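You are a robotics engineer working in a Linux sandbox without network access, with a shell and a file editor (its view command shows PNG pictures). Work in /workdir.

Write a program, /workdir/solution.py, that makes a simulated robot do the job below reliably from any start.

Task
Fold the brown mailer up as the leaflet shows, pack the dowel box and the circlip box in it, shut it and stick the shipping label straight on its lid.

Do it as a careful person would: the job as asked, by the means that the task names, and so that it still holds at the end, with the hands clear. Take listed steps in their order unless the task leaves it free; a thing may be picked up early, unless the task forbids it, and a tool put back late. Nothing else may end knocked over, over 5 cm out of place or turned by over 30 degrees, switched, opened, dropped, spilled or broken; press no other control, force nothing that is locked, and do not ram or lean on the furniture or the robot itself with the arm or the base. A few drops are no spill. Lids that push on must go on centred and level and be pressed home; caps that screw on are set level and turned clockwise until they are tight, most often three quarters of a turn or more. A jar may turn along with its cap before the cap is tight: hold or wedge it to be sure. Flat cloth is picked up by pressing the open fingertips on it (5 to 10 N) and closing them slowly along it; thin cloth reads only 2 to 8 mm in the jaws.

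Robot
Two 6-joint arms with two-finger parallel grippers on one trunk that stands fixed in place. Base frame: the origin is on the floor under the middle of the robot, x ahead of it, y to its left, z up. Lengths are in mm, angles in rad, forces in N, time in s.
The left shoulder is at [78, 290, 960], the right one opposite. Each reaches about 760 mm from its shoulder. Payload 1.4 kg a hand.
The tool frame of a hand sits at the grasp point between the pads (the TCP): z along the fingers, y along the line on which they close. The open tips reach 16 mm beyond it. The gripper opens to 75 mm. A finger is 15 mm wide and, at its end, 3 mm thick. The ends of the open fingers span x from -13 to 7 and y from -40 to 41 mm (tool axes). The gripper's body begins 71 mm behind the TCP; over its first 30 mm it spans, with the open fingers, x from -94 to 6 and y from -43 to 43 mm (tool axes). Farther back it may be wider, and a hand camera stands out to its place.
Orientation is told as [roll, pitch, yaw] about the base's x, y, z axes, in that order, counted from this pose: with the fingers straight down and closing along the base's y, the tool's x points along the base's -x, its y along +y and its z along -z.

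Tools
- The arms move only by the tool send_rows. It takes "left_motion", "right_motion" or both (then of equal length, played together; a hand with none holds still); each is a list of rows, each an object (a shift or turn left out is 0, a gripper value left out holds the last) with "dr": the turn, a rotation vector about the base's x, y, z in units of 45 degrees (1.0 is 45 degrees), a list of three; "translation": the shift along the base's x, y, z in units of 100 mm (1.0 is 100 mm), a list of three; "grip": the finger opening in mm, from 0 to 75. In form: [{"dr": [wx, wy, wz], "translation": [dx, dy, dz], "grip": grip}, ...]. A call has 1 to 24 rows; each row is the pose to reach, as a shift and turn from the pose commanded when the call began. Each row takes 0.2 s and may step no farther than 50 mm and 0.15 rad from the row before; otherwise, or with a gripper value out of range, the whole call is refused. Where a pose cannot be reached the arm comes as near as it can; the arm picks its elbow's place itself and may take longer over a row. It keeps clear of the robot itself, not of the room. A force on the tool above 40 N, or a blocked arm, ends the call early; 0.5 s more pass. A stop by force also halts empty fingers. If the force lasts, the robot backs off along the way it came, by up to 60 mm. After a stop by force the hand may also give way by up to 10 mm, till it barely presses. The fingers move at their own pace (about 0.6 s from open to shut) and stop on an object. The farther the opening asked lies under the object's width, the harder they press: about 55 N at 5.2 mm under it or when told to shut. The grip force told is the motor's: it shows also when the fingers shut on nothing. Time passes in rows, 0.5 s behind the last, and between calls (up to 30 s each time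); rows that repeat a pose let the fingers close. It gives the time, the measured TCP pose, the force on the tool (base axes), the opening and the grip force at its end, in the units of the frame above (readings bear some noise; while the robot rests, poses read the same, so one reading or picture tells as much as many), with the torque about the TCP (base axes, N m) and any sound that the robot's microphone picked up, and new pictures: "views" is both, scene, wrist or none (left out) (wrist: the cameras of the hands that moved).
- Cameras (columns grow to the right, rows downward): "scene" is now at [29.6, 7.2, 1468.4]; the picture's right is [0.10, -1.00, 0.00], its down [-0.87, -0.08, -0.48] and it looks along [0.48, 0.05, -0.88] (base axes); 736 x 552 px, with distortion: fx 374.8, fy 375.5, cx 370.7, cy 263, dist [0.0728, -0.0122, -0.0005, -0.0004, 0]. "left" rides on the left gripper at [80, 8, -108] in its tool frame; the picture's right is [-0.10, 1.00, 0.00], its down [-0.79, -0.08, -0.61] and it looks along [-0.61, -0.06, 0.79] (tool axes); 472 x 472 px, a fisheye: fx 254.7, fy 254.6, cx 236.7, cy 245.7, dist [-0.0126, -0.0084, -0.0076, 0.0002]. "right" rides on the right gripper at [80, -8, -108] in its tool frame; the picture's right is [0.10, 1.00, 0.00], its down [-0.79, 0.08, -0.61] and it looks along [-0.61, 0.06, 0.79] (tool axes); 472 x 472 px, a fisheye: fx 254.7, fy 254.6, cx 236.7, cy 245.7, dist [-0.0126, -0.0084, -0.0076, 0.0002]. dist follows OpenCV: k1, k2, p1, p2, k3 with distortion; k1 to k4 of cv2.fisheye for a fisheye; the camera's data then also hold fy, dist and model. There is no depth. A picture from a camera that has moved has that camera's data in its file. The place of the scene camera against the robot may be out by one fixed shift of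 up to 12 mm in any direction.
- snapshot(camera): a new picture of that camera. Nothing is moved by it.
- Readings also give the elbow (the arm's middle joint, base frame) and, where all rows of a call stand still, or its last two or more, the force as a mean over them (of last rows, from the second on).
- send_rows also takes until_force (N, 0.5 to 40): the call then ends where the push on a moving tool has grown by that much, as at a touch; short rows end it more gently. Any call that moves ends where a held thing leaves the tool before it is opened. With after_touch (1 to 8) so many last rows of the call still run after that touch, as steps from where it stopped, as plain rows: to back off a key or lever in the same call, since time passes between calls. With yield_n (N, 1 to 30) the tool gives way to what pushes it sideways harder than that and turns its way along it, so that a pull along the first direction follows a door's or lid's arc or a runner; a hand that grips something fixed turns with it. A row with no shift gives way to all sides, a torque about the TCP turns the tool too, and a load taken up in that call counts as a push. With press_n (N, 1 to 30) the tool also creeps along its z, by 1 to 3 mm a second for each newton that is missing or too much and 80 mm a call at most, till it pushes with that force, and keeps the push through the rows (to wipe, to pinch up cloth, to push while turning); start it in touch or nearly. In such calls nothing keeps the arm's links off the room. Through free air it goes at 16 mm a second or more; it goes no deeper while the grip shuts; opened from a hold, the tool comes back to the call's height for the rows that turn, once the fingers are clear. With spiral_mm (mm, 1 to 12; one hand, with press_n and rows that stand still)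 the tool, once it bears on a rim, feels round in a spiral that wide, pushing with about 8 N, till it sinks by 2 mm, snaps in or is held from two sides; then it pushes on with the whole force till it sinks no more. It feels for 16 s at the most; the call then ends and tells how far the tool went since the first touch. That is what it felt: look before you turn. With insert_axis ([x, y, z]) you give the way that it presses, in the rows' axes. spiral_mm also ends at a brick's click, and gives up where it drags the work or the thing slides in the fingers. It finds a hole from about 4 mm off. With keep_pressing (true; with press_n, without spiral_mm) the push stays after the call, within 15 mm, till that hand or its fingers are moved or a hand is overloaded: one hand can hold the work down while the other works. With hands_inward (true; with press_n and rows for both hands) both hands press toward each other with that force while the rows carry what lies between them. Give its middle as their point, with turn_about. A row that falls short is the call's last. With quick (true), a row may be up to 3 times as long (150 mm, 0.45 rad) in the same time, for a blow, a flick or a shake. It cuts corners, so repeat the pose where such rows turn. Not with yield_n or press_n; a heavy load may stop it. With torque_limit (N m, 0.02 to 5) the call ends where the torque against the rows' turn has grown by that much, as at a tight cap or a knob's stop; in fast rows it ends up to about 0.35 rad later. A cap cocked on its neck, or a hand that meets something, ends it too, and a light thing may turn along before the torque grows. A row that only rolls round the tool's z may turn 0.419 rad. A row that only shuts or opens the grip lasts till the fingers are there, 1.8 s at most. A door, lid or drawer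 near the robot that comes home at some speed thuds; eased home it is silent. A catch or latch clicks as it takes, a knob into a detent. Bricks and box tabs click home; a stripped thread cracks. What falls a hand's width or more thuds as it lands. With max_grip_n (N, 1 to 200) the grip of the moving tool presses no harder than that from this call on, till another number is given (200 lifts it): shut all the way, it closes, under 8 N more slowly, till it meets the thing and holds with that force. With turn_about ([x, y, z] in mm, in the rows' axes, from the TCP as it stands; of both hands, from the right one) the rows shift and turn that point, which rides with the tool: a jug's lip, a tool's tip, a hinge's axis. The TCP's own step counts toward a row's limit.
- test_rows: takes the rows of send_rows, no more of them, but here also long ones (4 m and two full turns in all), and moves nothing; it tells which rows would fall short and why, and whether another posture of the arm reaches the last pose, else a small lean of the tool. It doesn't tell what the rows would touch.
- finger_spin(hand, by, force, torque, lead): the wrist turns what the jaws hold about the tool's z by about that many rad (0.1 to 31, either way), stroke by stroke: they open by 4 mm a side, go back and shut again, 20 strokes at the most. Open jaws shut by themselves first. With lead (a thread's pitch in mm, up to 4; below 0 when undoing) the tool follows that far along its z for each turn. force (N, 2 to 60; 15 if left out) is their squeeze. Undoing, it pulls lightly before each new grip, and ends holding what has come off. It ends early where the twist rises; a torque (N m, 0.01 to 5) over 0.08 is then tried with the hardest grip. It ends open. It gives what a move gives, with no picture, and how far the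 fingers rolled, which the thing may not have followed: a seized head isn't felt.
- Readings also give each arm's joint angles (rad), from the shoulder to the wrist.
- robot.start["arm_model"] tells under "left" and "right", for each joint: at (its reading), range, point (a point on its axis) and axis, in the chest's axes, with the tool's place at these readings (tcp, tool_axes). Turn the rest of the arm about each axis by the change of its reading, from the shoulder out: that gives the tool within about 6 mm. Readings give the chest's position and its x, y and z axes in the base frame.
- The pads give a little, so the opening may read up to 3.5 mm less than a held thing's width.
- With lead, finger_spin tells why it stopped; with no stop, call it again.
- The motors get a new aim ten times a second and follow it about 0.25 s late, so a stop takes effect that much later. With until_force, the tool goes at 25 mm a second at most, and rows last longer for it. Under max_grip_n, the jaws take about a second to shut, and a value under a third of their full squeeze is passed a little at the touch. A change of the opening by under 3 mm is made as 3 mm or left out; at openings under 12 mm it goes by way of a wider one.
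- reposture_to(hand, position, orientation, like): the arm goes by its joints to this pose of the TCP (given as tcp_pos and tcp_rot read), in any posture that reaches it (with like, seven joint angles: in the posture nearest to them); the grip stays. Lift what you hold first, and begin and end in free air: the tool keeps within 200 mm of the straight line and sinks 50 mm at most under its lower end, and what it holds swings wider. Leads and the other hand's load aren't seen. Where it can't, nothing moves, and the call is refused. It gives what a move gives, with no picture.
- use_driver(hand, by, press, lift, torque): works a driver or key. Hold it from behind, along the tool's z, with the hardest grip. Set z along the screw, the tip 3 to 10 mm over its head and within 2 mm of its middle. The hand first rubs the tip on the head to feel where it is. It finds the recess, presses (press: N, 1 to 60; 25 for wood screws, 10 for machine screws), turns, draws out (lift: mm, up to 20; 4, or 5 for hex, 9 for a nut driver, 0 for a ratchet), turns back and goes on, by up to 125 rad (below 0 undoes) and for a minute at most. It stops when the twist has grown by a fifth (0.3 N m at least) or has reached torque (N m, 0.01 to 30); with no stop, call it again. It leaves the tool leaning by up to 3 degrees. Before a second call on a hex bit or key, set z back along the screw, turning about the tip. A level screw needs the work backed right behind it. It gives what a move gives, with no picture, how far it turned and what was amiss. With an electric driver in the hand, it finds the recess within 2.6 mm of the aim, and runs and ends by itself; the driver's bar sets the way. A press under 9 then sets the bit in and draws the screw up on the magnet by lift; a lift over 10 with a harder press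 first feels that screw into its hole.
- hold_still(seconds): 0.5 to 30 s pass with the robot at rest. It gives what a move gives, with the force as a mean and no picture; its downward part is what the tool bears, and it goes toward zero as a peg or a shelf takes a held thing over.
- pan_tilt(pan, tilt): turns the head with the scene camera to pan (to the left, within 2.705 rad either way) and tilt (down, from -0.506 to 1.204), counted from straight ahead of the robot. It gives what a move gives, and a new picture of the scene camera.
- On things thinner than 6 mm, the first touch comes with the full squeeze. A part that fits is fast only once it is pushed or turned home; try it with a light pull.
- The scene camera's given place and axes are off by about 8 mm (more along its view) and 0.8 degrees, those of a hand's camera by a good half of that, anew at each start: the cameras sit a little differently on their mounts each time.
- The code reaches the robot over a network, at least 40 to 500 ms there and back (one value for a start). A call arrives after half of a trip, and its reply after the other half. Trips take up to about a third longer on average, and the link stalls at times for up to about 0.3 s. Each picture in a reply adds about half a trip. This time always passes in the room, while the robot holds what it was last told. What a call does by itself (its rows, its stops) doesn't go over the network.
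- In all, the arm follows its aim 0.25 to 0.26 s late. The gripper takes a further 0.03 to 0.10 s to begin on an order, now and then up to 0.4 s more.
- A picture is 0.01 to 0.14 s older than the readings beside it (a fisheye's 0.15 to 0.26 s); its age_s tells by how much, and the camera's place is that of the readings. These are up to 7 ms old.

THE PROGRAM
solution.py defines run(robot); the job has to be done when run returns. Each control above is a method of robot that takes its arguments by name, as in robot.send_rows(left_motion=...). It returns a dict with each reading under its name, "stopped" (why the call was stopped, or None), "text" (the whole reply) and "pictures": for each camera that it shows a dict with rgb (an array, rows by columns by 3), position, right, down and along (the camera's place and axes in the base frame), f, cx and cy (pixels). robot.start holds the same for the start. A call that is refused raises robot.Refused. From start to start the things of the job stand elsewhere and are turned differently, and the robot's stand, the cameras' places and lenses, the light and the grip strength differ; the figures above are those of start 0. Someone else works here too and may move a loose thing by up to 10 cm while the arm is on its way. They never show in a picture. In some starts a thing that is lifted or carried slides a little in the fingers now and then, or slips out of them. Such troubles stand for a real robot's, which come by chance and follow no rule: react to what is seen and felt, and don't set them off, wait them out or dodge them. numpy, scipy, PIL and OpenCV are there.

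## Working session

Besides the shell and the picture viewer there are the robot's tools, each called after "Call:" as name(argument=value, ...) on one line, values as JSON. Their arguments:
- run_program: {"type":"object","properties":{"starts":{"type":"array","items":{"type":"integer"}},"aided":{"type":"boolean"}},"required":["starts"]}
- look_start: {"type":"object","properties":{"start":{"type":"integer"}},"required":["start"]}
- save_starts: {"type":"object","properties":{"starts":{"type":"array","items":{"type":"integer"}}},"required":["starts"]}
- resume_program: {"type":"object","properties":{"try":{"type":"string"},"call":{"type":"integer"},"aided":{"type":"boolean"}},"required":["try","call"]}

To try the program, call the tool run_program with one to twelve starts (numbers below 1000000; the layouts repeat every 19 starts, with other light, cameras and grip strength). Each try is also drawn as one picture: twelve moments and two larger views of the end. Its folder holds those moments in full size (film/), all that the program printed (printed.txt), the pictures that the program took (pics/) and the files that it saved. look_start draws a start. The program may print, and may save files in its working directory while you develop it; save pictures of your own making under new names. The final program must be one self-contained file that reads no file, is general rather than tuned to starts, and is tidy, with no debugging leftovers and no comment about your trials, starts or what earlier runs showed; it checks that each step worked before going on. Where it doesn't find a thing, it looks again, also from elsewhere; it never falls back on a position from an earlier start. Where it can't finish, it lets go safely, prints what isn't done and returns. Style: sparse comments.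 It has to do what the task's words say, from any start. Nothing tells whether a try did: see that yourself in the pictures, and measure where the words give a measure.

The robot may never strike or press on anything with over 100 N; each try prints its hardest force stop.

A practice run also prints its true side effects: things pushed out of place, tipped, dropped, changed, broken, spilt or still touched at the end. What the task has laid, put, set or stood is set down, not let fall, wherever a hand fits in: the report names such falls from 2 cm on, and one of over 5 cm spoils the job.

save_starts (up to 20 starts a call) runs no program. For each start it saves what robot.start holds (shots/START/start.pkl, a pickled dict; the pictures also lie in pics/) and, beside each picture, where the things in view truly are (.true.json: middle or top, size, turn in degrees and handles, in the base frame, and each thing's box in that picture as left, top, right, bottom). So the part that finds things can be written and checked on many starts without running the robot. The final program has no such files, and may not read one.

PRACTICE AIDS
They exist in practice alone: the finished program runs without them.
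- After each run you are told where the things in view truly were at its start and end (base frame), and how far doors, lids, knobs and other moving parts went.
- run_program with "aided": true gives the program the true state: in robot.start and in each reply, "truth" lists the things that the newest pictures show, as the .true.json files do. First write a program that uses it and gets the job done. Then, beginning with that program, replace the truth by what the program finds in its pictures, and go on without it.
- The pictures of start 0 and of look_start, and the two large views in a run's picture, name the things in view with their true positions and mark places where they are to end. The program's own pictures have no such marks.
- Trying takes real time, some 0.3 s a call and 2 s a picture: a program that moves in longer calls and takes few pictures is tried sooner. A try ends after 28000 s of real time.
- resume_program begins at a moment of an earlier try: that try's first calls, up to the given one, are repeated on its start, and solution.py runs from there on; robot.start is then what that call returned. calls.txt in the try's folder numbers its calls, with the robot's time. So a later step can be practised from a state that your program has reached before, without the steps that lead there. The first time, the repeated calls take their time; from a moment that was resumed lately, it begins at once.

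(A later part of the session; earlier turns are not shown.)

```bash
cd /workdir && cat src/i_job.py
```

```text
# ---------------------------------------------------------------- the job

ONE_LAYER, TWO_LAYERS = (1.0, 3.9), (3.3, 8.0)
SHUT, *AJAR = ({'lid': lid, 'tuck': tuck} for lid, tuck in ((90, 88), (72, 90), (60, 75), (60, 10)))
HEAD_TILT = 1.08


def expect(condition, trouble):
    if not condition:
        raise Unfinished(trouble)


class Job:
    """The steps of the job. `first` is the hand that begins the folding."""

    def __init__(self, robot):
        self.body = Body(robot)
        self.sight = Sight(list(self.body.arms.values()))
        self.mailer = self.room = self.label = self.first = self.label_grasp = None
        self.boxes, self.pinches, self.exits = {}, {}, {}

    # ---- moving in the mailer's frame

    def placed(self, side, ways):
        return [way.placed(self.mailer.frame, side) for way in ways]

    def move(self, side, ways, wait=0):
        self.body.move({side: self.placed(side, ways)}, wait)

    def travel(self, side, way, height=110):
        self.body.travel({side: way.placed(self.mailer.frame, side)}, TABLE + height)

    def lag(self, side, way):
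        return self.body.lag(side, *self.placed(side, [way])) @ self.mailer.frame[:3, :3] * (side, 1, 1)

    def rest(self, side):
        self.travel(side, REST)

    def pinch(self, side, ways, layers=ONE_LAYER):
        self.move(side, ways, wait=3)
        return layers[0] < self.body.gap(side) < layers[1]

    def press(self, side, way, height=100):
        self.travel(side, way.but(12 * UP, force=TCP), height)
        self.body.holds[side] = self.body.press(side, way.placed(self.mailer.frame, side))
        self.exits[side] = [way.but(force=TCP, pace=20), way.but(28 * UP, force=TCP, pace=20)]

    def hold(self, side, way, leave):
        """The hand, which has pinched the card, takes over the holding."""
        self.pinches[side], self.exits[side] = way, leave
        self.renew_hold(side)

    def renew_hold(self, side):
        self.body.holds[side], = self.placed(side, [self.pinches[side]])
        self.body.move({side: [self.body.holds[side]]}, wait=1)

    def release(self, side):
        if self.body.holds.pop(side, None):
            self.move(side, self.exits.pop(side))

    def hold_front(self, side, angle):
        self.hold(side, by_front_wall(angle).but(force=-13 * UP, pace=8), leave_front(angle))

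    def take_front(self, side, angle):
        for _ in range(3):
            way = by_front_wall(angle)
            self.travel(side, way.but(45 * UP, grip=34))
            self.move(side, [way])
            if self.pinch(side, [way.but(grip=0)]):
                self.hold_front(side, angle)
                return self.hand_over(side)
            self.move(side, [way.but(grip=34), way.but(45 * UP)])
            self.rest(side)
            self.look()
        raise Unfinished('the front wall could not be gripped')

    def take_lid(self, side, lean, force):
        for _ in range(3):
            far, near = reach_for_lid(self.mailer.folds['back'], self.mailer.folds['lid'])
            self.travel(side, far)
            self.move(side, [near])
            if self.pinch(side, [near.but(grip=30), near.but(grip=0)]):
                way = LID_GRIP.hold(lean, force)
                if -side in self.body.holds:
                    self.move(side, [way.but(force=(0, -6, -4))], wait=2)
                for push in (0, 2, 4):
                    self.hold(side, way.but(force=way.force - (0, push, 0)), LID_GRIP.leave(lean))
                    if self.lag(side, way)[1] < 5:
                        break
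                self.fold({'back': 91, 'lid': lean - 1})
                return self.hand_over(side)
            self.move(side, [near, far])
            self.look({'back': 10, 'lid': 15})
        raise Unfinished('the lid could not be gripped')

    def hand_over(self, side):
        if -side in self.body.holds:
            self.release(-side)
            self.rest(-side)
        self.look()

    def carry(self, stage, angle):
        """The hand on the front wall slides the mailer to a place that suits the stage."""
        side, = self.body.holds
        goal = self.room.best_place(stage)
        way = by_front_wall(angle).but(force=-1.5 * UP, pace=12)
        for _ in range(2):
            if self.room.suits(self.mailer.place, goal, stage):
                return
            self.rest(-side)
            places = np.linspace(self.mailer.place, self.mailer.place + offset(self.mailer.place, goal), 6)
            path = pushing([way.placed(planar(place), side) for place in places], 1.5)
            self.body.move({side: path}, wait=1)
            self.body.holds[side] = path[-1].but(self.body.lag(side, path[-1]) * (-1, -1, 0))
            self.body.move({side: [self.body.holds[side]]}, wait=1)
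            self.mailer = Mailer(goal, self.mailer.folds)
            self.look(reach=20)
            self.renew_hold(side)

    # ---- looking

    def view(self, side=None):
        arm = self.body.arms.get(side)
        return self.sight.view(self.body.call('snapshot', camera=arm.name if arm else 'scene'), arm)

    def fold(self, folds):
        self.mailer = self.mailer.changed(folds)

    def look(self, doubts=(), reach=10, choices=()):
        """Brings the mailer's place up to date, and the folds that are in doubt or may be any of the choices."""
        view = self.view()
        mailer = self.mailer.changed(choices[0] if choices else ())
        mailer, share = fit_shape([view], mailer, doubts, reach)
        if choices:
            mailer = max((mailer.changed(folds) for folds in choices), key=lambda shape: likeness(view, shape))
            mailer, share = fit_shape([view], mailer, {**dict.fromkeys(choices[0], 6), **dict(doubts)}, 6)
        if share < 0.5:
            mailer, _ = search(view, mailer, range(-30, 31, 3), 130)
            mailer, share = fit_shape([view], mailer, doubts, reach)
        expect(share > 0.3, 'the mailer is not seen as it should be')
        self.mailer = mailer
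        return view

    def park(self, sides=SIDES, height=200):
        self.body.travel({side: PARKED.placed(FACING, side) for side in sides}, TABLE + height)

    def find(self, name, finder, view):
        """What the finder sees in the view, or else with the hands away and the head turned."""
        found = finder(view)
        if found is None:
            self.park()
            for pan in (0, -0.35, 0.35):
                self.body.call('pan_tilt', pan=pan, tilt=HEAD_TILT)
                found = finder(self.view())
                if found:
                    break
            self.body.call('pan_tilt', pan=0, tilt=HEAD_TILT)
        expect(found, f'the {name} was not found')
        return found

    def find_box(self, name, view):
        return self.find(name, lambda seen: find_box(seen, *BOXES[name][:2]), view)

    def find_label(self, view):
        start = self.label or Block((500, 0, 0), LABEL_SIZE, shift(0, 0, FEEDER_TOP), 'paper')
        return self.find('label', lambda seen: find_label(seen, start, 110 if self.label else 540), view)

    def calibrate(self, looks, views=()):
        views = list(views)
        for way in looks:
            self.body.travel({side: way.placed(FACING, side) for side in SIDES}, TABLE + 100)
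            self.body.dwell(0.5)
            views += [self.view(side) for side in SIDES]
        self.mailer = self.sight.learn(views, self.mailer)

    def survey(self):
        self.park()
        self.body.call('pan_tilt', pan=0, tilt=HEAD_TILT)
        view = self.view()
        self.mailer = self.find('mailer', find_blank, view)
        self.calibrate(LOOKS, [view])
        expect(min(map(self.sight.count, self.body.arms.values())) >= 2, 'the hands\' cameras did not see the mailer')
        self.label = self.find_label(view)
        self.room = Room(self.body.arms, find_table(view, self.mailer.place), self.find('leaflet', find_leaflet, view),
                         self.label)
        self.boxes = {name: self.find_box(name, view) for name in BOXES}
        self.label_grasp = self.room.label_grasp(self.label)

        def cost(side):
            stages = (front_stage(side), back_stage(side), side_stage(-side, True))
            turn = offset(self.mailer.place, stages[0].usual)[2]
            return sum(self.room.cost(self.room.best_place(stage), stage) for stage in stages) + abs(turn) / 45

        self.first = min(SIDES, key=cost)

    # ---- the boxes

    def others(self, name, mailers=()):
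        """What stands in the way of a hand at that box, with the open mailer in those frames."""
        return ([box for other, box in self.boxes.items() if other != name]
                + [Block((0, y, 0), size, T) for T in mailers for y, size in STANDING_SIZES])

    def pick_box(self, name, box, grasp):
        """Tells whether the box came up in the hand."""
        body = self.body
        body.travel({RIGHT: grasp.but((-12, 0, 75), grip=75, pace=30).placed(box.frame)})
        body.dwell(0.5)
        view = self.view(RIGHT)
        seen, value = search(view, box, range(-10, 11, 5), 20, 2)
        seen, share = fit_shape([view], seen, reach=6)
        if value < 0.5 or share < 0.35:
            return False
        way = grasp.but(grip=box.size[1] + 22).placed(seen.frame)
        body.move({RIGHT: [way.but(22 * UP, pace=25), way]}, wait=1)
        body.move({RIGHT: [way.but(-body.lag(RIGHT, way) * 0.7, grip=0)]}, wait=4)
        if self.holds_box(name):
            body.move({RIGHT: [way.but(40 * UP, grip=None, pace=15)]})
        if not self.holds_box(name):
            body.move({RIGHT: [way.but(20 * UP, grip=75), way.but(75 * UP, grip=75, pace=25)]})
        return self.holds_box(name)

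    def holds_box(self, name):
        return abs(self.body.gap(RIGHT) + 1 - BOXES[name][0][1]) < 4

    def put_box(self, name, grasp, T, height, opening):
        """Sets the held box down in that frame, from that height."""
        body, (size, colour, _) = self.body, BOXES[name]
        above = grasp.placed(T).but(height * UP, pace=25)
        body.travel({RIGHT: above}, above.point[2])
        for _ in range(3):
            body.move({RIGHT: [above]}, wait=1)
            if not self.holds_box(name):
                return None
            held = Block((0, 0, 0), size, body.pose(RIGHT) @ inverse(grasp.pose), colour)
            held, share = fit_shape([self.view(RIGHT)], held, reach=10)
            way = grasp.placed(T @ shift(-held.place[0] * (share > 0.4), 0, 0))
            way = way.but(-body.lag(RIGHT, above) * (0.7, 0.7, 0))
            body.move({RIGHT: [way.but(height * UP), way.but(12 * UP, pace=14), way.but(force=-2 * UP, pace=4)]}, wait=1)
            if body.lag(RIGHT, way)[2] < 24:
                body.move({RIGHT: [way.but(grip=size[1] + opening)]}, wait=2)
                return body.move({RIGHT: [way.but(20 * UP), way.but(height * UP, pace=20)]})
        raise Unfinished(f'the {name} could not be set down')

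    def stage_box(self, name, swept, mailer):
        """Tells whether the box could be laid clear of those points, to be gripped beside the mailer in that frame."""
        body, room = self.body, self.room
        for _ in range(6):
            box = self.boxes[name] = self.find_box(name, self.view())
            later = self.others(name, [mailer])
            if box.distance(swept).min() > 22 and room.best_grasp(box, later)[0] < 8:
                return True
            now = self.others(name, [self.mailer.frame] if self.mailer.folds['back'] > 45 else [])
            cost, box, grasp = room.best_grasp(box, now, (PACKING_PITCH, -5, 12))
            if cost > 10 and room.is_far(box):
                above, *ways = room.pull(box)
                crowding = room.parking(box, box_grasp(box.size), later, swept)[0]
                if crowding > 20 or room.reach_cost(ways, now) > room.reach_cost(ways, []) + 6:
                    return False
                body.travel({RIGHT: above})
                body.move({RIGHT: ways})
            else:
                crowding, spot = room.parking(box, grasp, later + now[len(self.boxes) - 1:], swept)
                if cost > 25 or crowding > 45 or abs(offset(spot.place, box.place)).max() < 10:
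                    return False
                if self.pick_box(name, box, grasp):
                    self.put_box(name, grasp, spot.frame, 40, 20)
            self.park([RIGHT], 110)
        self.boxes[name] = self.find_box(name, self.view())
        return False

    def clear_table(self):
        """Moves the boxes that lie where the mailer or a hand will pass, or else plans around them."""
        room, first = self.room, self.first
        stages = [front_stage(first), back_stage(first), ear_stage(), side_stage(-first, True),
                  side_stage(first, False), self.label_grasp[-1]]
        places = [room.best_place(stage) for stage in stages]
        dragged = room.route(self.mailer.place, places[0])
        swept = room.swept(stages + [Stage([])] * len(dragged), places + dragged)
        self.park()
        names = sorted(BOXES, key=lambda name: self.boxes[name].place[0])
        left = [name for name in names if not self.stage_box(name, swept, planar(places[-1]))]
        if left:
            room.avoid([self.boxes[name] for name in left])

    # ---- folding

    def drag_blank(self):
        stage = front_stage(self.first)
        goal = self.room.best_place(stage)
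        aside = {side: Way((235, 330, 130), hand(50, -20), grip=0, pace=45).placed(FACING, side) for side in SIDES}
        self.body.travel(aside)
        self.look(reach=14)
        for _ in range(12):
            before = self.mailer.place
            if self.room.suits(before, goal, stage):
                break
            end = self.room.route(before, goal)[0]
            paths = self.room.drag_stroke(before, end)
            self.body.travel({side: path[0].but(12 * UP, force=TCP, pace=30) for side, path in paths.items()},
                             TABLE + 50)
            self.body.move({side: [path[0].but(-2 * UP, force=TCP, pace=5), path[0].but(force=-6 * UP, pace=8), *path,
                                   path[-1].but(force=-UP), path[-1].but(25 * UP, force=TCP)]
                            for side, path in paths.items()})
            self.body.travel(aside, TABLE + 60)
            self.mailer = Mailer(end)
            self.look(reach=20)
            near = (abs(offset(self.mailer.place, goal)) < (20, 20, 7)).all()
            if near and (abs(offset(before, self.mailer.place)) < (3, 3, 1)).all():
                break
        else:
            raise Unfinished('the mailer could not be brought within reach')
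        self.calibrate(LOOKS[1:3], [self.view()])

    def hook(self, side, hook):
        """Tells whether the pad got under the flap's edge."""
        self.travel(side, hook.above, 95)
        self.move(side, hook.land)
        self.move(side, hook.pick)
        if self.lag(side, hook.pick[-1]) @ hook.out > -14:
            self.move(side, hook.walk)
            if self.lag(side, hook.walk[-1]) @ hook.out > -14:
< truncated lines 322-333 >
...       self.move(side, TIP_FLOOR, wait=1)
                if self.pinch(side, PINCH_FRONT):
                    break
            self.rest(side)
        else:
            raise Unfinished('the front wall could not be lifted')
        self.release(-side)
        self.move(-side, CLEAR_OF_BACK)
        self.move(side, LOWER_FLOOR, wait=1)
        self.fold({'front': 89, 'back': 42})
        self.look({'back': 8})
        self.press(-side, PRESS_FLOOR, 120)
        self.move(side, FRONT_OVER, wait=2)
        self.body.dwell(6)
        self.move(side, FRONT_BACK)
        self.fold({'front': 89, ('front ear', RIGHT): -42, ('front ear', LEFT): -42})
        self.look({'back': 5})
        if self.pinch(side, REGRIP_FRONT):
            self.hold_front(side, 88)
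            self.hand_over(side)
        else:
            self.move(side, leave_front(88))
            self.take_front(side, 88)

    def raise_back(self):
        side = -self.first
        self.carry(back_stage(self.first), 88)
        raised = {'back': 82, 'lid': -30, **{('back ear', end): -13 for end in SIDES}}
        for _ in range(3):
            far, near, *pinch = reach_for_wing(self.mailer.folds['back'], self.mailer.folds['lid'])
            self.travel(side, far, 120)
            self.move(side, [near], wait=1)
            if self.pinch(side, pinch):
                self.move(side, BACK_OVER, wait=1)
                self.body.dwell(6)
                self.move(side, BACK_BACK)
            else:
                self.move(side, [near, far])
            self.rest(side)
            self.look({'back': 8, 'lid': 8}, choices=[raised, {**dict.fromkeys(raised, 0), 'back': 42}])
            if self.mailer.folds['back'] > 68:
                return
        raise Unfinished('the back wall could not be raised')

    def fold_ear(self, side, ear):
        end = EARS[ear]
        for _ in range(3):
            near, push, leave = ear_paths(end, self.mailer.folds['back' if end > 0 else 'front'])
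            self.travel(side, near[0])
            self.move(side, near[1:] + push, wait=1)
            self.body.dwell(3)
            self.move(side, leave)
            self.rest(side)
            self.look({'back': 8, 'lid': 6}, choices=[{(ear, side): angle} for angle in range(90, -50, -15)])
            if self.mailer.folds[ear, side] > 65:
                return
        raise Unfinished(f'a {ear} could not be folded in')

    def fold_ears(self):
        self.carry(ear_stage(), 88)
        for side in (-self.first, self.first):
            if side in self.body.holds:
                self.take_front(-side, 88)
            for ear in EARS:
                self.fold_ear(side, ear)

    def raise_side(self, side):
        for _ in range(4):
            if self.hook(side, SIDE_HOOK):
                self.move(side, CURL, wait=1)
                if self.pinch(side, [PINCH_SIDE]):
                    self.move(side, RAISE_SIDE, wait=1)
                    self.move(side, LEAVE_SIDE + BEHIND_SIDE[:1])
                    self.fold(side_folds(side, 44, 8, 5))
                    self.look({'back': 5, 'lid': 5})
                    return
            self.rest(side)
            self.look()
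        raise Unfinished('a side wall could not be lifted')

    def roll_side(self, side):
        """Tells whether the inner wall went down inside. One that has sprung out again is bent already."""
        bent = self.mailer.folds['inner', side] > 30
        self.move(side, BEHIND_SIDE + (ROLL_AGAIN if bent else ROLL_OVER), wait=1)
        for path in (ROLL_DOWN[:2], ROLL_DOWN[2:]):
            self.move(side, [way.but(force=-3 * bent * OUT) for way in path], wait=1)
            if self.lag(side, path[-1])[2] > 13:
                self.move(side, [ROLL_OVER[-1].but(35 * UP, force=TCP, pace=20)])
                return False
        return True

    def seat_side(self, side):
        """Tells whether the tabs clicked."""
        clicks, held = self.body.clicks, np.sign(self.pinches[-side].point[1])
        again = [rocking(8 * held), seating(3 * held), rocking(8 * held), SQUEEZE_SIDE + seating()]
        for path in [SWING_SIDE + seating(), seating(), *again * 3]:
            with suppress(Stopped):
                self.move(side, path)
            if self.body.clicks > clicks or self.lag(side, path[-1])[2] > 18 or self.body.gap(side) > 18:
                break
        self.move(side, OFF_SIDE)
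        return self.body.clicks > clicks

    def latch_side(self, side):
        locked = {**side_folds(side), **ear_folds(90, [side])}
        states = [locked] + [side_folds(side, 50, top, inner) for top, inner in ((10, 10), (35, 40), (48, 65))]
        for tried in range(4):
            self.renew_hold(-side)
            if tried:
                self.look({'back': 5, 'lid': 5}, choices=states)
            stands = self.mailer.folds['outer', side] > 75
            self.travel(side, OFF_SIDE[-1] if stands else BEHIND_SIDE[0], 95)
            if stands:
                self.move(side, OFF_SIDE[2:3])
            clicked = (stands or self.roll_side(side)) and self.seat_side(side)
            self.rest(side)
            self.fold({'back': 91, 'lid': -27})
            self.look({'back': 5, 'lid': 5}, choices=states)
            if clicked and self.mailer.folds['outer', side] > 75:
                return self.fold({**locked, 'front': 89, 'back': 91, 'lid': -27})
        raise Unfinished('an inner wall did not lock')

    def first_side(self):
        side = -self.first
        self.carry(side_stage(side, True), 88)
        self.take_lid(-side, -25, 12)
        self.raise_side(side)
        self.latch_side(side)

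    def second_side(self):
        side = self.first
        self.take_front(-side, 93)
        self.carry(side_stage(side, False), 93)
        self.raise_side(side)
        self.latch_side(side)

    def slide(self, stage):
        side = -self.first
        if side not in self.body.holds:
            self.take_front(side, 93)
        self.carry(stage, 93)
        self.release(side)
        self.park()
        self.look({'lid': 8})

    def fetch_box(self, name):
        """Brings the box to where it can be gripped; if the mailer hinders that, it is slid aside meanwhile."""
        T = self.mailer.frame
        if not self.stage_box(name, apply(T, FLOOR_CORNERS), T):
            self.slide(aside_stage(-self.first))
            for other in sorted(self.boxes, key=lambda other: self.boxes[other].place[1]):
                self.stage_box(other, apply(T, FLOOR_CORNERS), T)
            self.slide(self.label_grasp[-1])

    def pack_box(self, name):
        _, colour, place = BOXES[name]
        for _ in range(5):
            self.fetch_box(name)
            cost, box, grasp = self.room.best_grasp(self.boxes[name], self.others(name, [self.mailer.frame]))
            if cost < 30 and self.pick_box(name, box, grasp):
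                self.look({'lid': 8})
                T = self.mailer.frame
                if apply(inverse(T), box.frame[:3, 3])[0] > 160:
                    beside = grasp.placed(T @ planar((220, -15, place[2]), 40))
                    self.body.travel({RIGHT: beside}, beside.point[2])
                self.put_box(name, grasp, T @ planar(place, CARD), 86, 7)
            self.park([RIGHT], 110)
            view = self.look({'lid': 8})
            if colour_inside(view, self.mailer, colour) > 250:
                return self.boxes.pop(name)
        raise Unfinished(f'the {name} is not in the mailer')

    def pack(self):
        self.room.avoid([])
        self.slide(self.label_grasp[-1])
        while self.boxes:
            self.pack_box(min(self.boxes, key=lambda name: self.room.best_grasp(
                self.boxes[name], self.others(name, [self.mailer.frame]))[0]))

    # ---- the lid

    def fold_wing(self, side):
        grip, (near, sweep) = WING_GRIPS[side], WINGS[side]
        for _ in range(3):
            self.travel(side, near[0], 130)
            self.move(side, near[1:])
            self.move(side, sweep)
            if self.pinch(side, [grip.way(0, grip=0, pace=6)], TWO_LAYERS):
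                self.hold(side, grip.hold(0, 18 if grip.flip > 0 else 12), grip.leave(0))
                self.fold({('wing', side): 172})
                return
            self.move(side, grip.leave(0))
            self.look()
        raise Unfinished('a wing of the lid could not be folded')

    def fold_wings(self):
        self.take_lid(LEFT, 0, 18)
        self.fold_wing(RIGHT)
        self.release(LEFT)
        self.move(LEFT, [Way((200, 20, 190), hand(yaw, 0)) for yaw in (60, 0, -40)])
        self.look()
        self.fold_wing(LEFT)
        self.release(RIGHT)
        self.fold({('wing', RIGHT): 104})
        self.look()

    def fold_tuck(self):
        self.move(RIGHT, REACH_TUCK[:-1])
        for effort in (1.15, 1.45, 1.75):
            self.move(RIGHT, REACH_TUCK[-1:])
            for path in ([way.but(force=effort * way.force) for way in SWEEP_TUCK[:4]], SWEEP_TUCK[4:]):
                self.body.move({RIGHT: self.placed(RIGHT, path)}, wait=1, share=0.55)
                if self.lag(RIGHT, path[-1])[1] > 13:
                    self.move(RIGHT, [path[-1].but((0, 40, 0), grip=68, force=TCP, pace=20)])
                    break
            else:
                return
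        raise Unfinished('the tuck flap could not be folded')

    def shut_lid(self):
        body = self.body
        self.fold_tuck()
        turning = [WING_GRIPS[LEFT].hold(lean, 10) for lean in HALF_SHUT]
        body.move({RIGHT: self.placed(RIGHT, STEER_HALF), LEFT: self.placed(LEFT, turning)}, wait=1)
        del body.holds[LEFT]
        self.move(LEFT, LEAVE_HALF)
        self.move(LEFT, [Way((190, 40, 150), hand(yaw, 0, roll), grip=0) for yaw, roll in ((-60, 25), (0, 20), (50, 5))]
                  + REACH_BACK)
        self.fold({'lid': 41, 'tuck': 114, ('wing', LEFT): 103})
        self.look()
        stop = BACKSTOP.but(force=(0, -3, 0))
        body.move({RIGHT: self.placed(RIGHT, STEER_DOWN + TUCK_IN),
                   LEFT: self.placed(LEFT, [stop] * len(STEER_DOWN) + [BACKSTOP] * len(TUCK_IN))}, wait=1)
        body.move({RIGHT: self.placed(RIGHT, OFF_LID),
                   LEFT: self.placed(LEFT, [BACKSTOP.but((20, 20, 10), pace=25), BACKSTOP.but((190, 11, 68), pace=25)])})
        self.fold({'lid': 84, 'tuck': 96})
        self.press(RIGHT, PRESS_LID, 90)
        self.release(RIGHT)
        self.rest(RIGHT)
        self.fold(SHUT)
        self.look()
        view = self.view(RIGHT)
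        seen = fit_shape([view], self.mailer, reach=6)[0]
        expect(max((SHUT, *AJAR), key=lambda folds: likeness(view, seen.changed(folds))) is SHUT, 'the lid is not shut')

    # ---- the label

    def take_label(self):
        body, (heading, slope, *_) = self.body, self.label_grasp
        self.park([LEFT])
        self.label = self.find_label(self.view())
        ways = [way.placed(self.label.frame) for way in taking_label(heading, slope)]
        body.travel({LEFT: ways[0]}, TABLE + 165)
        body.move({LEFT: ways[1:3]}, wait=1)
        body.move({LEFT: ways[3:4]}, wait=3)
        body.move({LEFT: ways[4:]}, wait=1)

    def label_on_lid(self):
        """The label's place in the mailer's frame, if it lies on the lid."""
        views = [self.view(), self.view(RIGHT)]
        label = Block((*LABEL_SPOT[:2], 0), LABEL_SIZE, self.mailer.frame @ shift(0, 0, HEIGHT), 'paper')
        starts = [label] + [search(view, label, range(-30, 31, 5), 30, 2)[0] for view in views]
        label, share = max((fit_shape(views, start, reach=8) for start in starts), key=lambda fit: fit[1])
        return label.place if share > 0.4 and max(likeness(view, label) for view in views) > 120 else None

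    def lay_label(self):
        """Lays the held label straight on the lid; gives the frame of the hand's path, if the label is there."""
        heading, _, slope, _ = self.label_grasp
        self.look()
        self.travel(RIGHT, WATCH)
        T = self.mailer.frame
        lay = laying_label(heading, slope)
        self.body.travel({LEFT: lay[0].placed(T)}, TABLE + 160)
        for last in (False, False, True):
            self.body.move({LEFT: [way.placed(T) for way in lay]}, wait=1)
            place = self.label_on_lid()
            if place is not None and (last or (abs(place - LAID) < (12, 8, 5)).all()):
                return T
            self.body.move({LEFT: [way.placed(T) for way in lay[::-1]]})
            if place is None:
                return None
            T = T @ planar(LAID, 0) @ inverse(planar(place, 0))

    def stick_label(self):
        body, (heading, _, slope, _) = self.body, self.label_grasp
        for _ in range(3):
            self.take_label()
            T = self.lay_label()
            if T is not None:
                break
        else:
            raise Unfinished('the label did not come along')
        self.press(RIGHT, dab(0, 25))
        opened, *away = (way.placed(T) for way in leaving_label(heading, slope))
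        body.move({LEFT: [opened]}, wait=3, share=0)
        body.move({LEFT: away}, share=0)
        self.park([LEFT], 150)
        for x, y in ((0, 0), (-18, -28), (18, -28), (18, 28), (-18, 28)):
            self.release(RIGHT)
            self.press(RIGHT, dab(x, y), 75)
        self.release(RIGHT)
        self.travel(RIGHT, WATCH)
        self.look()
        place = self.label_on_lid()
        self.park()
        expect(place is not None and abs(place[2]) < 10, 'the label is not straight on the lid')

    def let_go(self):
        """Opens the hands where they are and lifts them away."""
        body = self.body
        body.holds.clear()
        for side in SIDES:
            here = Way(apply(body.pose(side), TIP), body.pose(side)[:3, :3], grip=min(body.gap(side) + 25, 75), pace=15)
            body.move({side: [here]}, wait=2)
            body.move({side: [here.but(body.pose(side)[:3, 2] * -40), here.but(body.pose(side)[:3, 2] * -40 + 60 * UP)]})

    def steps(self):
        return [('finding the things', self.survey), ('making room', self.clear_table),
                ('bringing the mailer within reach', self.drag_blank), ('the front wall', self.raise_front),
                ('the back wall', self.raise_back), ('the ears', self.fold_ears), ('one side', self.first_side),
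                ('the other side', self.second_side), ('packing', self.pack), ('the wings', self.fold_wings),
                ('shutting the lid', self.shut_lid), ('the label', self.stick_label)]


def run(robot):
    job = Job(robot)
    steps = job.steps()
    for done, (_, step) in enumerate(steps):
        try:
            step()
        except (Unfinished, robot.Refused) as trouble:
            print(f'Stopped because {trouble}. Not done: ' + ', '.join(name for name, _ in steps[done:]) + '.')
            with suppress(Unfinished, robot.Refused):
                job.let_go()
            return
    print('The mailer is folded, packed, shut and labelled.')
```

```bash
cd /workdir && cat src/b_arm.py src/f_motion.py
```

```text
# ---------------------------------------------------------------- the arms

DOWN = np.diag([-1.0, 1.0, -1.0])
LOWEST = vec(-2.5, -1.515, 0.37, -1.515, -1.515, -2.039)
HIGHEST = vec(2.5, 2.039, 3.034, 1.515, 1.515, 2.039)
STIFFNESS = vec(80, 80, 80, 12, 10, 10)           # N m / rad, of the joints' control
FLEX = vec(1.0, 1.0, 1.5, 13, 13, 13) * 1e-3      # rad / N m, unseen by the motors
MASSES = vec(1.2, 0.85, 0.4, 0.35, 0.55)
WRIST_TO_TCP = vec(44, 0, 166.3)
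CHEST_PLATE = Block((0, 0, 0), (320, 760, 16), shift(0, 0, 877))

FINGER = np.array([(7, 0, 16), (-13, 0, 13), (7, 3, 16), (-13, 3, 13), (6, 9, -9), (-33, 5, -9),
                   (6, 18, -30), (-63, 8, -30), (6, 0, -52), (6, 28, -52), (-40, 28, -52),
                   (-94, 0, -50), (-94, 12, -50), (6, 33, -71), (-44, 33, -71), (-94, 33, -71)], float)
HAND = [cuboid((6, -44, -94), (-43, 0, 43), (-71, -85)), cylinder((-44, 0, -85), (-44, 0, -195), 30),
        cuboid((0, 35, 70), (-6, 6), (-114, -126)), cuboid((70, 102), (-20, 20), (-100, -136))]
WRIST = [cylinder((30, 0, 0), (100, 0, 0), 33), cylinder((60, 0, 0), (60, 0, 74), 30),
         cylinder((0, -38, 74), (0, 38, 74), 36)]
FOREARM = cylinder((0, 0, 45), (245, 0, 60), 42, 6)
UPPER_ARM = cylinder((0, 0, 0), (0, 0, 290), 55, 4)

# Errors of an arm: shift of its base, joint offsets, shift and turn of its camera.
ARM_ERROR = np.repeat([4, 0.015, 0.045, 5, 0.008], 3)


class Arm:
    """Kinematics of one arm, with the errors found by calibration."""

    def __init__(self, side):
        self.side = side
        self.name = 'right' if side == RIGHT else 'left'
        self.base = vec(60, -300 * side, 960)
        self.error = np.zeros(len(ARM_ERROR))

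    def joints(self, reply):
        a, s = reply[self.name + '_joint angles'], self.side
        return vec(s * a[0], a[1], a[3], a[4], s * (np.pi / 2 - a[5]), -s * a[6])

    def read_pose(self, reply):
        turn = Rotation.from_euler('xyz', reply[self.name + '_tcp_rot']).as_matrix()
        return frame(turn @ DOWN, reply[self.name + '_tcp_pos'])

    def links(self, q):
        """Frames of the upper arm, forearm, wrist, hand's shaft and tool."""
        a = np.degrees(np.moveaxis(q, -1, 0))
        upper = frame(rz(a[0]), self.base) @ frame(ry(a[1]), (20, 0, 0))
        fore = upper @ frame(ry(a[2] - 90), (0, 0, 264))
        wrist = fore @ frame(ry(a[3] - 90), (245, 0, 60)) @ shift(0, 0, -74)
        shaft = wrist @ frame(rx(a[4]))
        return upper, fore, wrist, shaft, shaft @ frame(rz(a[5]) @ DOWN) @ shift(*WRIST_TO_TCP)

    def forward(self, q):
        return self.links(q)[-1]

    def axes(self, q):
        upper, fore, wrist, shaft, tool = self.links(q)
        points = [self.base, upper[:3, 3], fore[:3, 3], apply(wrist, (0, 0, 74)), wrist[:3, 3], wrist[:3, 3]]
        return np.array(points), np.array([(0, 0, 1), *[upper[:3, 1]] * 3, wrist[:3, 0], shaft[:3, 2]]), tool

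    def jacobian(self, q):
        points, axes, tool = self.axes(q)
        return np.vstack([np.cross(axes, tool[:3, 3] - points).T, axes.T])

    def solve(self, T):
        """Joint angles for a pose or an array of poses; out of reach, the elbow is overstretched."""
        R = T[..., :3, :3]
        w = T[..., :3, 3] - R @ WRIST_TO_TCP - self.base
        swing = np.arctan2(w[..., 1], w[..., 0])
        M = rz(-np.degrees(swing)) @ R @ DOWN
        pitch = np.arctan2(M[..., 0, 2], M[..., 2, 2])
        x = np.hypot(w[..., 0], w[..., 1]) - 20 + 74 * np.sin(pitch)
        z = w[..., 2] + 74 * np.cos(pitch)
        fore = np.hypot(245, 60)
        stretch = (x * x + z * z - 264 ** 2 - fore ** 2) / (2 * 264 * fore)
        bend = np.arccos(np.clip(stretch, -1, 1)) - 2 * np.clip(stretch - 1, 0, 0.5)
        shoulder = np.arctan2(x, z) - np.arctan2(fore * np.sin(bend), 264 + fore * np.cos(bend))
        elbow = bend + np.arctan2(60, 245)
        return np.stack([swing, shoulder, elbow, pitch + np.pi - shoulder - elbow,
                         np.arcsin(np.clip(-M[..., 1, 2], -1, 1)), np.arctan2(M[..., 1, 0], M[..., 1, 1])], -1)

    def sag(self, q):
        p, axes, tool = self.axes(q)
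        centres = np.array([(p[1] + p[2]) / 2, (p[2] + p[3]) / 2, (p[3] + p[4]) / 2, p[4],
                            apply(tool, (-40, 0, -100))])
        levers = np.array([MASSES[max(j - 1, 0):] @ (centres[max(j - 1, 0):] - p[j]) for j in range(6)])
        return FLEX * (np.cross(levers, (0, 0, -9.81e-3)) * axes).sum(1)

    def true_joints(self, q, error=None):
        error = self.error if error is None else error
        return q + error[3:9] + self.sag(q)

    def true_pose(self, q, error=None):
        error = self.error if error is None else error
        return shift(*error[:3]) @ self.forward(self.true_joints(q, error))

    def joints_for(self, T):
        """Readings at which the tool truly is at T, leaving out the sag."""
        return self.solve(shift(*-self.error[:3]) @ T) - self.error[3:9]

    def nearest(self, T):
        """Readings within the joints' ranges that bring the tool truly nearest to T."""
        wanted = self.joints_for(T)
        wanted = wanted - self.sag(wanted)
        q, weight = np.clip(wanted, LOWEST, HIGHEST), np.repeat([1, 120], 3)
        for _ in range(0 if (q == wanted).all() else 4):
            slopes = np.vstack([weight[:, None] * self.jacobian(q), 15 * np.eye(6)])
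            misses = np.r_[weight * difference(self.true_pose(q), T), np.zeros(6)]
            q = q + lsq_linear(slopes, misses, (LOWEST - q, HIGHEST - q), 'bvls').x
        return q

    def within(self, T):
        """The pose, bent to the joints' ranges where it lies beyond them."""
        q = self.solve(T)
        return T if joint_room(q) > -1 else self.forward(np.clip(q, LOWEST, HIGHEST))

    def command(self, T, force, moment):
        """Pose to command so that the tool truly is at T and exerts that force and moment."""
        q = self.nearest(T)
        lead = self.jacobian(q).T @ np.r_[force, moment] / 1000 / STIFFNESS
        return self.forward(np.clip(q + lead / max(1, abs(lead).max() / 0.225), LOWEST, HIGHEST))

    def solids(self, q, opening):
        """Convex point sets that cover the fingers, hand, wrist, forearm and upper arm."""
        upper, fore, wrist, _, tool = [shift(*self.error[:3]) @ T for T in self.links(q)]
        finger = FINGER + (0, opening / 2, 0)
        return ([apply(tool, part) for part in (finger, finger * (1, -1, 1), *HAND)]
                + [apply(wrist, part) for part in WRIST] + [apply(fore, FOREARM), apply(upper, UPPER_ARM)])


def joint_room(q):
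    return np.degrees(np.minimum(q - LOWEST, HIGHEST - q).min(-1))


# ---------------------------------------------------------------- motion

TIP = vec(7, 0, 16)        # the corner of the shut fingertips on the camera's side
TCP = vec(0, 0, 0)


class Way:
    """Puts the tool's point `at` on `point`, with that opening, exerting that force there and that couple.

    The hand gets there in rows of at most `pace` mm.
    """

    def __init__(self, point, turn, at=TIP, grip=None, force=(0, 0, 0), pace=30, couple=(0, 0, 0)):
        self.point, self.force, self.grip, self.pace = vec(*point), vec(*force), grip, pace
        self.pose = frame(turn, point) @ shift(*-vec(*at))
        self.moment = np.cross(self.point - self.pose[:3, 3], self.force) + couple

    def but(self, by=(0, 0, 0), **changes):
        at = apply(inverse(self.pose), self.point)
        values = {'grip': self.grip, 'force': self.force, 'pace': self.pace, **changes}
        return Way(self.point + by, self.pose[:3, :3], at, **values)

    def placed(self, T, side=RIGHT):
        """This way in the room, mirrored for the left hand."""
        way, mirror = copy(self), T @ np.diag([side, 1, 1, 1])
        way.pose = mirror @ self.pose @ np.diag([1, side, 1, 1])
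        way.point = apply(mirror, self.point)
        way.force, way.moment = mirror[:3, :3] @ self.force, side * mirror[:3, :3] @ self.moment
        return way

    def against(self, other, share):
        """Also bears a share of the other hand's force, of which the table takes the downward part."""
        way, load = copy(self), share * np.maximum(other.force, (-np.inf, -np.inf, 0))
        way.force = self.force - load
        way.moment = self.moment - np.cross(other.point - self.pose[:3, 3], load)
        return way


def pushing(ways, force):
    """The ways with that force added along their course."""
    course = np.gradient([way.point for way in ways], axis=0)
    return [way.but(force=way.force + force * d / max(np.linalg.norm(d), 0.5)) for way, d in zip(ways, course)]


def passage(arm, start, end, height):
    """Ways from a pose to a way: up to a height, across with the wrist turning as its joints allow, down."""
    a, b = (shift(0, 0, max(height - apply(T, TIP)[2], 0)) @ T for T in (start, end.pose))
    qa, qb = arm.solve(a), arm.solve(b)
    ways = [Way(apply(a, TIP) * (1 - t) + apply(b, TIP) * t, arm.forward(qa * (1 - t) + qb * t)[:3, :3], pace=45)
            for t in np.linspace(0, 1, int(abs(qb - qa).max() / 0.4) + 2)]
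    for way in ways[1:]:
        way.grip = end.grip
    return ways + [end]


def rows_needed(poses, pace, turn=0.138):
    steps = [difference(a, b) for a, b in zip(poses, poses[1:])]
    return int(max(max(np.linalg.norm(d[:3]) / pace, np.linalg.norm(d[3:]) / turn) for d in steps)) + 1


def opening(before, after, t):
    """An opening on the way, in steps that are long enough for the gripper to make them as they are."""
    if before is None or after is None:
        return after
    steps = max(abs(after - before) // 4, 1)
    return before + (after - before) * round(t * steps) / steps


class Body:
    """Moves the hands along ways, while a hand that holds the work keeps pressing on it."""

    def __init__(self, robot):
        self.robot, self.reply = robot, robot.start
        self.arms = {side: Arm(side) for side in SIDES}
        self.aims = {side: arm.read_pose(self.reply) for side, arm in self.arms.items()}
        self.holds = {}
        self.adrift = set()
        self.clicks = 0

    def call(self, control, **arguments):
        self.reply = {**self.reply, 'pictures': {}, **getattr(self.robot, control)(**arguments)}
        self.clicks += self.reply['text'].count('click')
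        return self.reply

    def reading(self, side, name):
        return np.array(self.reply[f'{self.arms[side].name}_{name}'], float)

    def gap(self, side):
        return float(self.reading(side, 'finger_gap'))

    def pose(self, side):
        return self.arms[side].true_pose(self.arms[side].joints(self.reply))

    def lag(self, side, way):
        """How far the way's point on the tool is from its place."""
        return apply(self.pose(side) @ inverse(way.pose), way.point) - way.point

    def move(self, paths, wait=0, share=0.7):
        """Plays paths of equal length (side -> ways), then stands still for so many rows."""
        leader = next(iter(paths.values()))
        for side, hold in self.holds.items():
            paths = {side: [hold.against(way, share) for way in leader], **paths}
        goals = [{side: (self.arms[side].command(way.pose, way.force, way.moment), way.grip, way.pace)
                  for side, way in zip(paths, ways)} for ways in zip(*paths.values())]
        goals += goals[-1:] * wait
        slips = bumps = 0
        while goals:
            rows, ends = self.rows_to(goals, 0.5 if bumps else 1)
            done = self.send(rows[:24])
            stop = self.reply['stopped']
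            if stop and 'left the tool' in self.reply['text'] and slips < 5:
                slips += 1
            elif stop and not bumps:
                bumps += 1
            elif stop:
                raise Stopped(f'a hand was stopped: {stop}')
            elif done < min(len(rows), 24):
                done = min(end for end in ends if end >= done)
            goals = goals[sum(end <= done for end in ends):]

    def rows_to(self, goals, speed):
        """Rows (side -> pose, grip) through the goals, and how many of them lead to each goal."""
        rows, ends, before = [], [], {side: (self.aims[side], None, 0) for side in goals[0]}
        for goal in goals:
            count = max(rows_needed([before[side][0], T], pace * speed) for side, (T, _, pace) in goal.items())
            for count in range(count, 3 * count + 1):
                poses = {side: [before[side][0], *(self.arms[side].within(blend(before[side][0], T, t))
                                                   for t in np.arange(1, count + 1) / count)]
                         for side, (T, _, _) in goal.items()}
                if max(rows_needed(path, 48, 0.146) for path in poses.values()) == 1:
                    break
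            for i in range(1, count + 1):
                rows.append({side: (poses[side][i], opening(before[side][1], grip, i / count))
                             for side, (_, grip, _) in goal.items()})
            ends.append(len(rows))
            before = goal
        return rows, ends

    def send(self, rows):
        """Gives the number of rows that were played."""
        motions = {}
        for side in rows[0]:
            motion = motions[self.arms[side].name + '_motion'] = []
            for T, grip in (row[side] for row in rows):
                d = difference(self.aims[side], T)
                motion.append({'translation': (d[:3] / 100).tolist(), 'dr': (d[3:] / (np.pi / 4)).tolist(),
                               **({} if grip is None else {'grip': float(np.clip(grip, 0, 75))})})
        reply = self.call('send_rows', **motions)
        stopped = re.search(r'stopped in row (\d+)', reply['text'])
        short = dict(re.findall(r'(left|right) hand out of reach\D*(\d+)', reply['text']))
        done = int(stopped.group(1)) - 1 if stopped else min(map(int, short.values()), default=len(rows))
        for side, arm in self.arms.items():
            if arm.name in short:
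                self.adrift.add(side)
            if reply['stopped'] or arm.name in short:
                self.aims[side] = arm.read_pose(reply)
            elif side in rows[0]:
                self.aims[side] = rows[done - 1][side][0]
        return done

    def travel(self, ends, height=TABLE + 110):
        """Takes free hands to their ways (side -> way) through the air."""
        paths = {side: passage(self.arms[side], self.pose(side), end, height) for side, end in ends.items()}
        count = max(map(len, paths.values()))
        self.move({side: path[:-1] + path[-2:-1] * (count - len(path)) + path[-1:] for side, path in paths.items()})
        for side in self.adrift & set(ends):
            self.adrift.remove(side)
            T = self.aims[side] = self.arms[side].read_pose(self.reply)
            with suppress(self.robot.Refused):
                self.call('reposture_to', hand=self.arms[side].name, position=T[:3, 3].tolist(),
                          orientation=Rotation.from_matrix(T[:3, :3] @ DOWN).as_euler('xyz').tolist())

    def press(self, side, way):
        """Lands on the way's point and presses down with its force; gives the way that does so."""
        part = way.but(force=0.55 * way.force, pace=12)
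        self.move({side: [way.but(-2 * UP, force=TCP, pace=5), part]}, wait=1)
        arm = self.arms[side]
        softness = (arm.jacobian(arm.joints(self.reply))[2] ** 2 / STIFFNESS).sum() / 1000
        excess = self.reading(side, 'force')[2] + part.force[2]
        way = way.but(UP * np.clip(excess * softness, -8, 8), pace=15)
        self.move({side: [way]}, wait=1)
        return way

    def dwell(self, seconds):
        self.call('hold_still', seconds=seconds)
```

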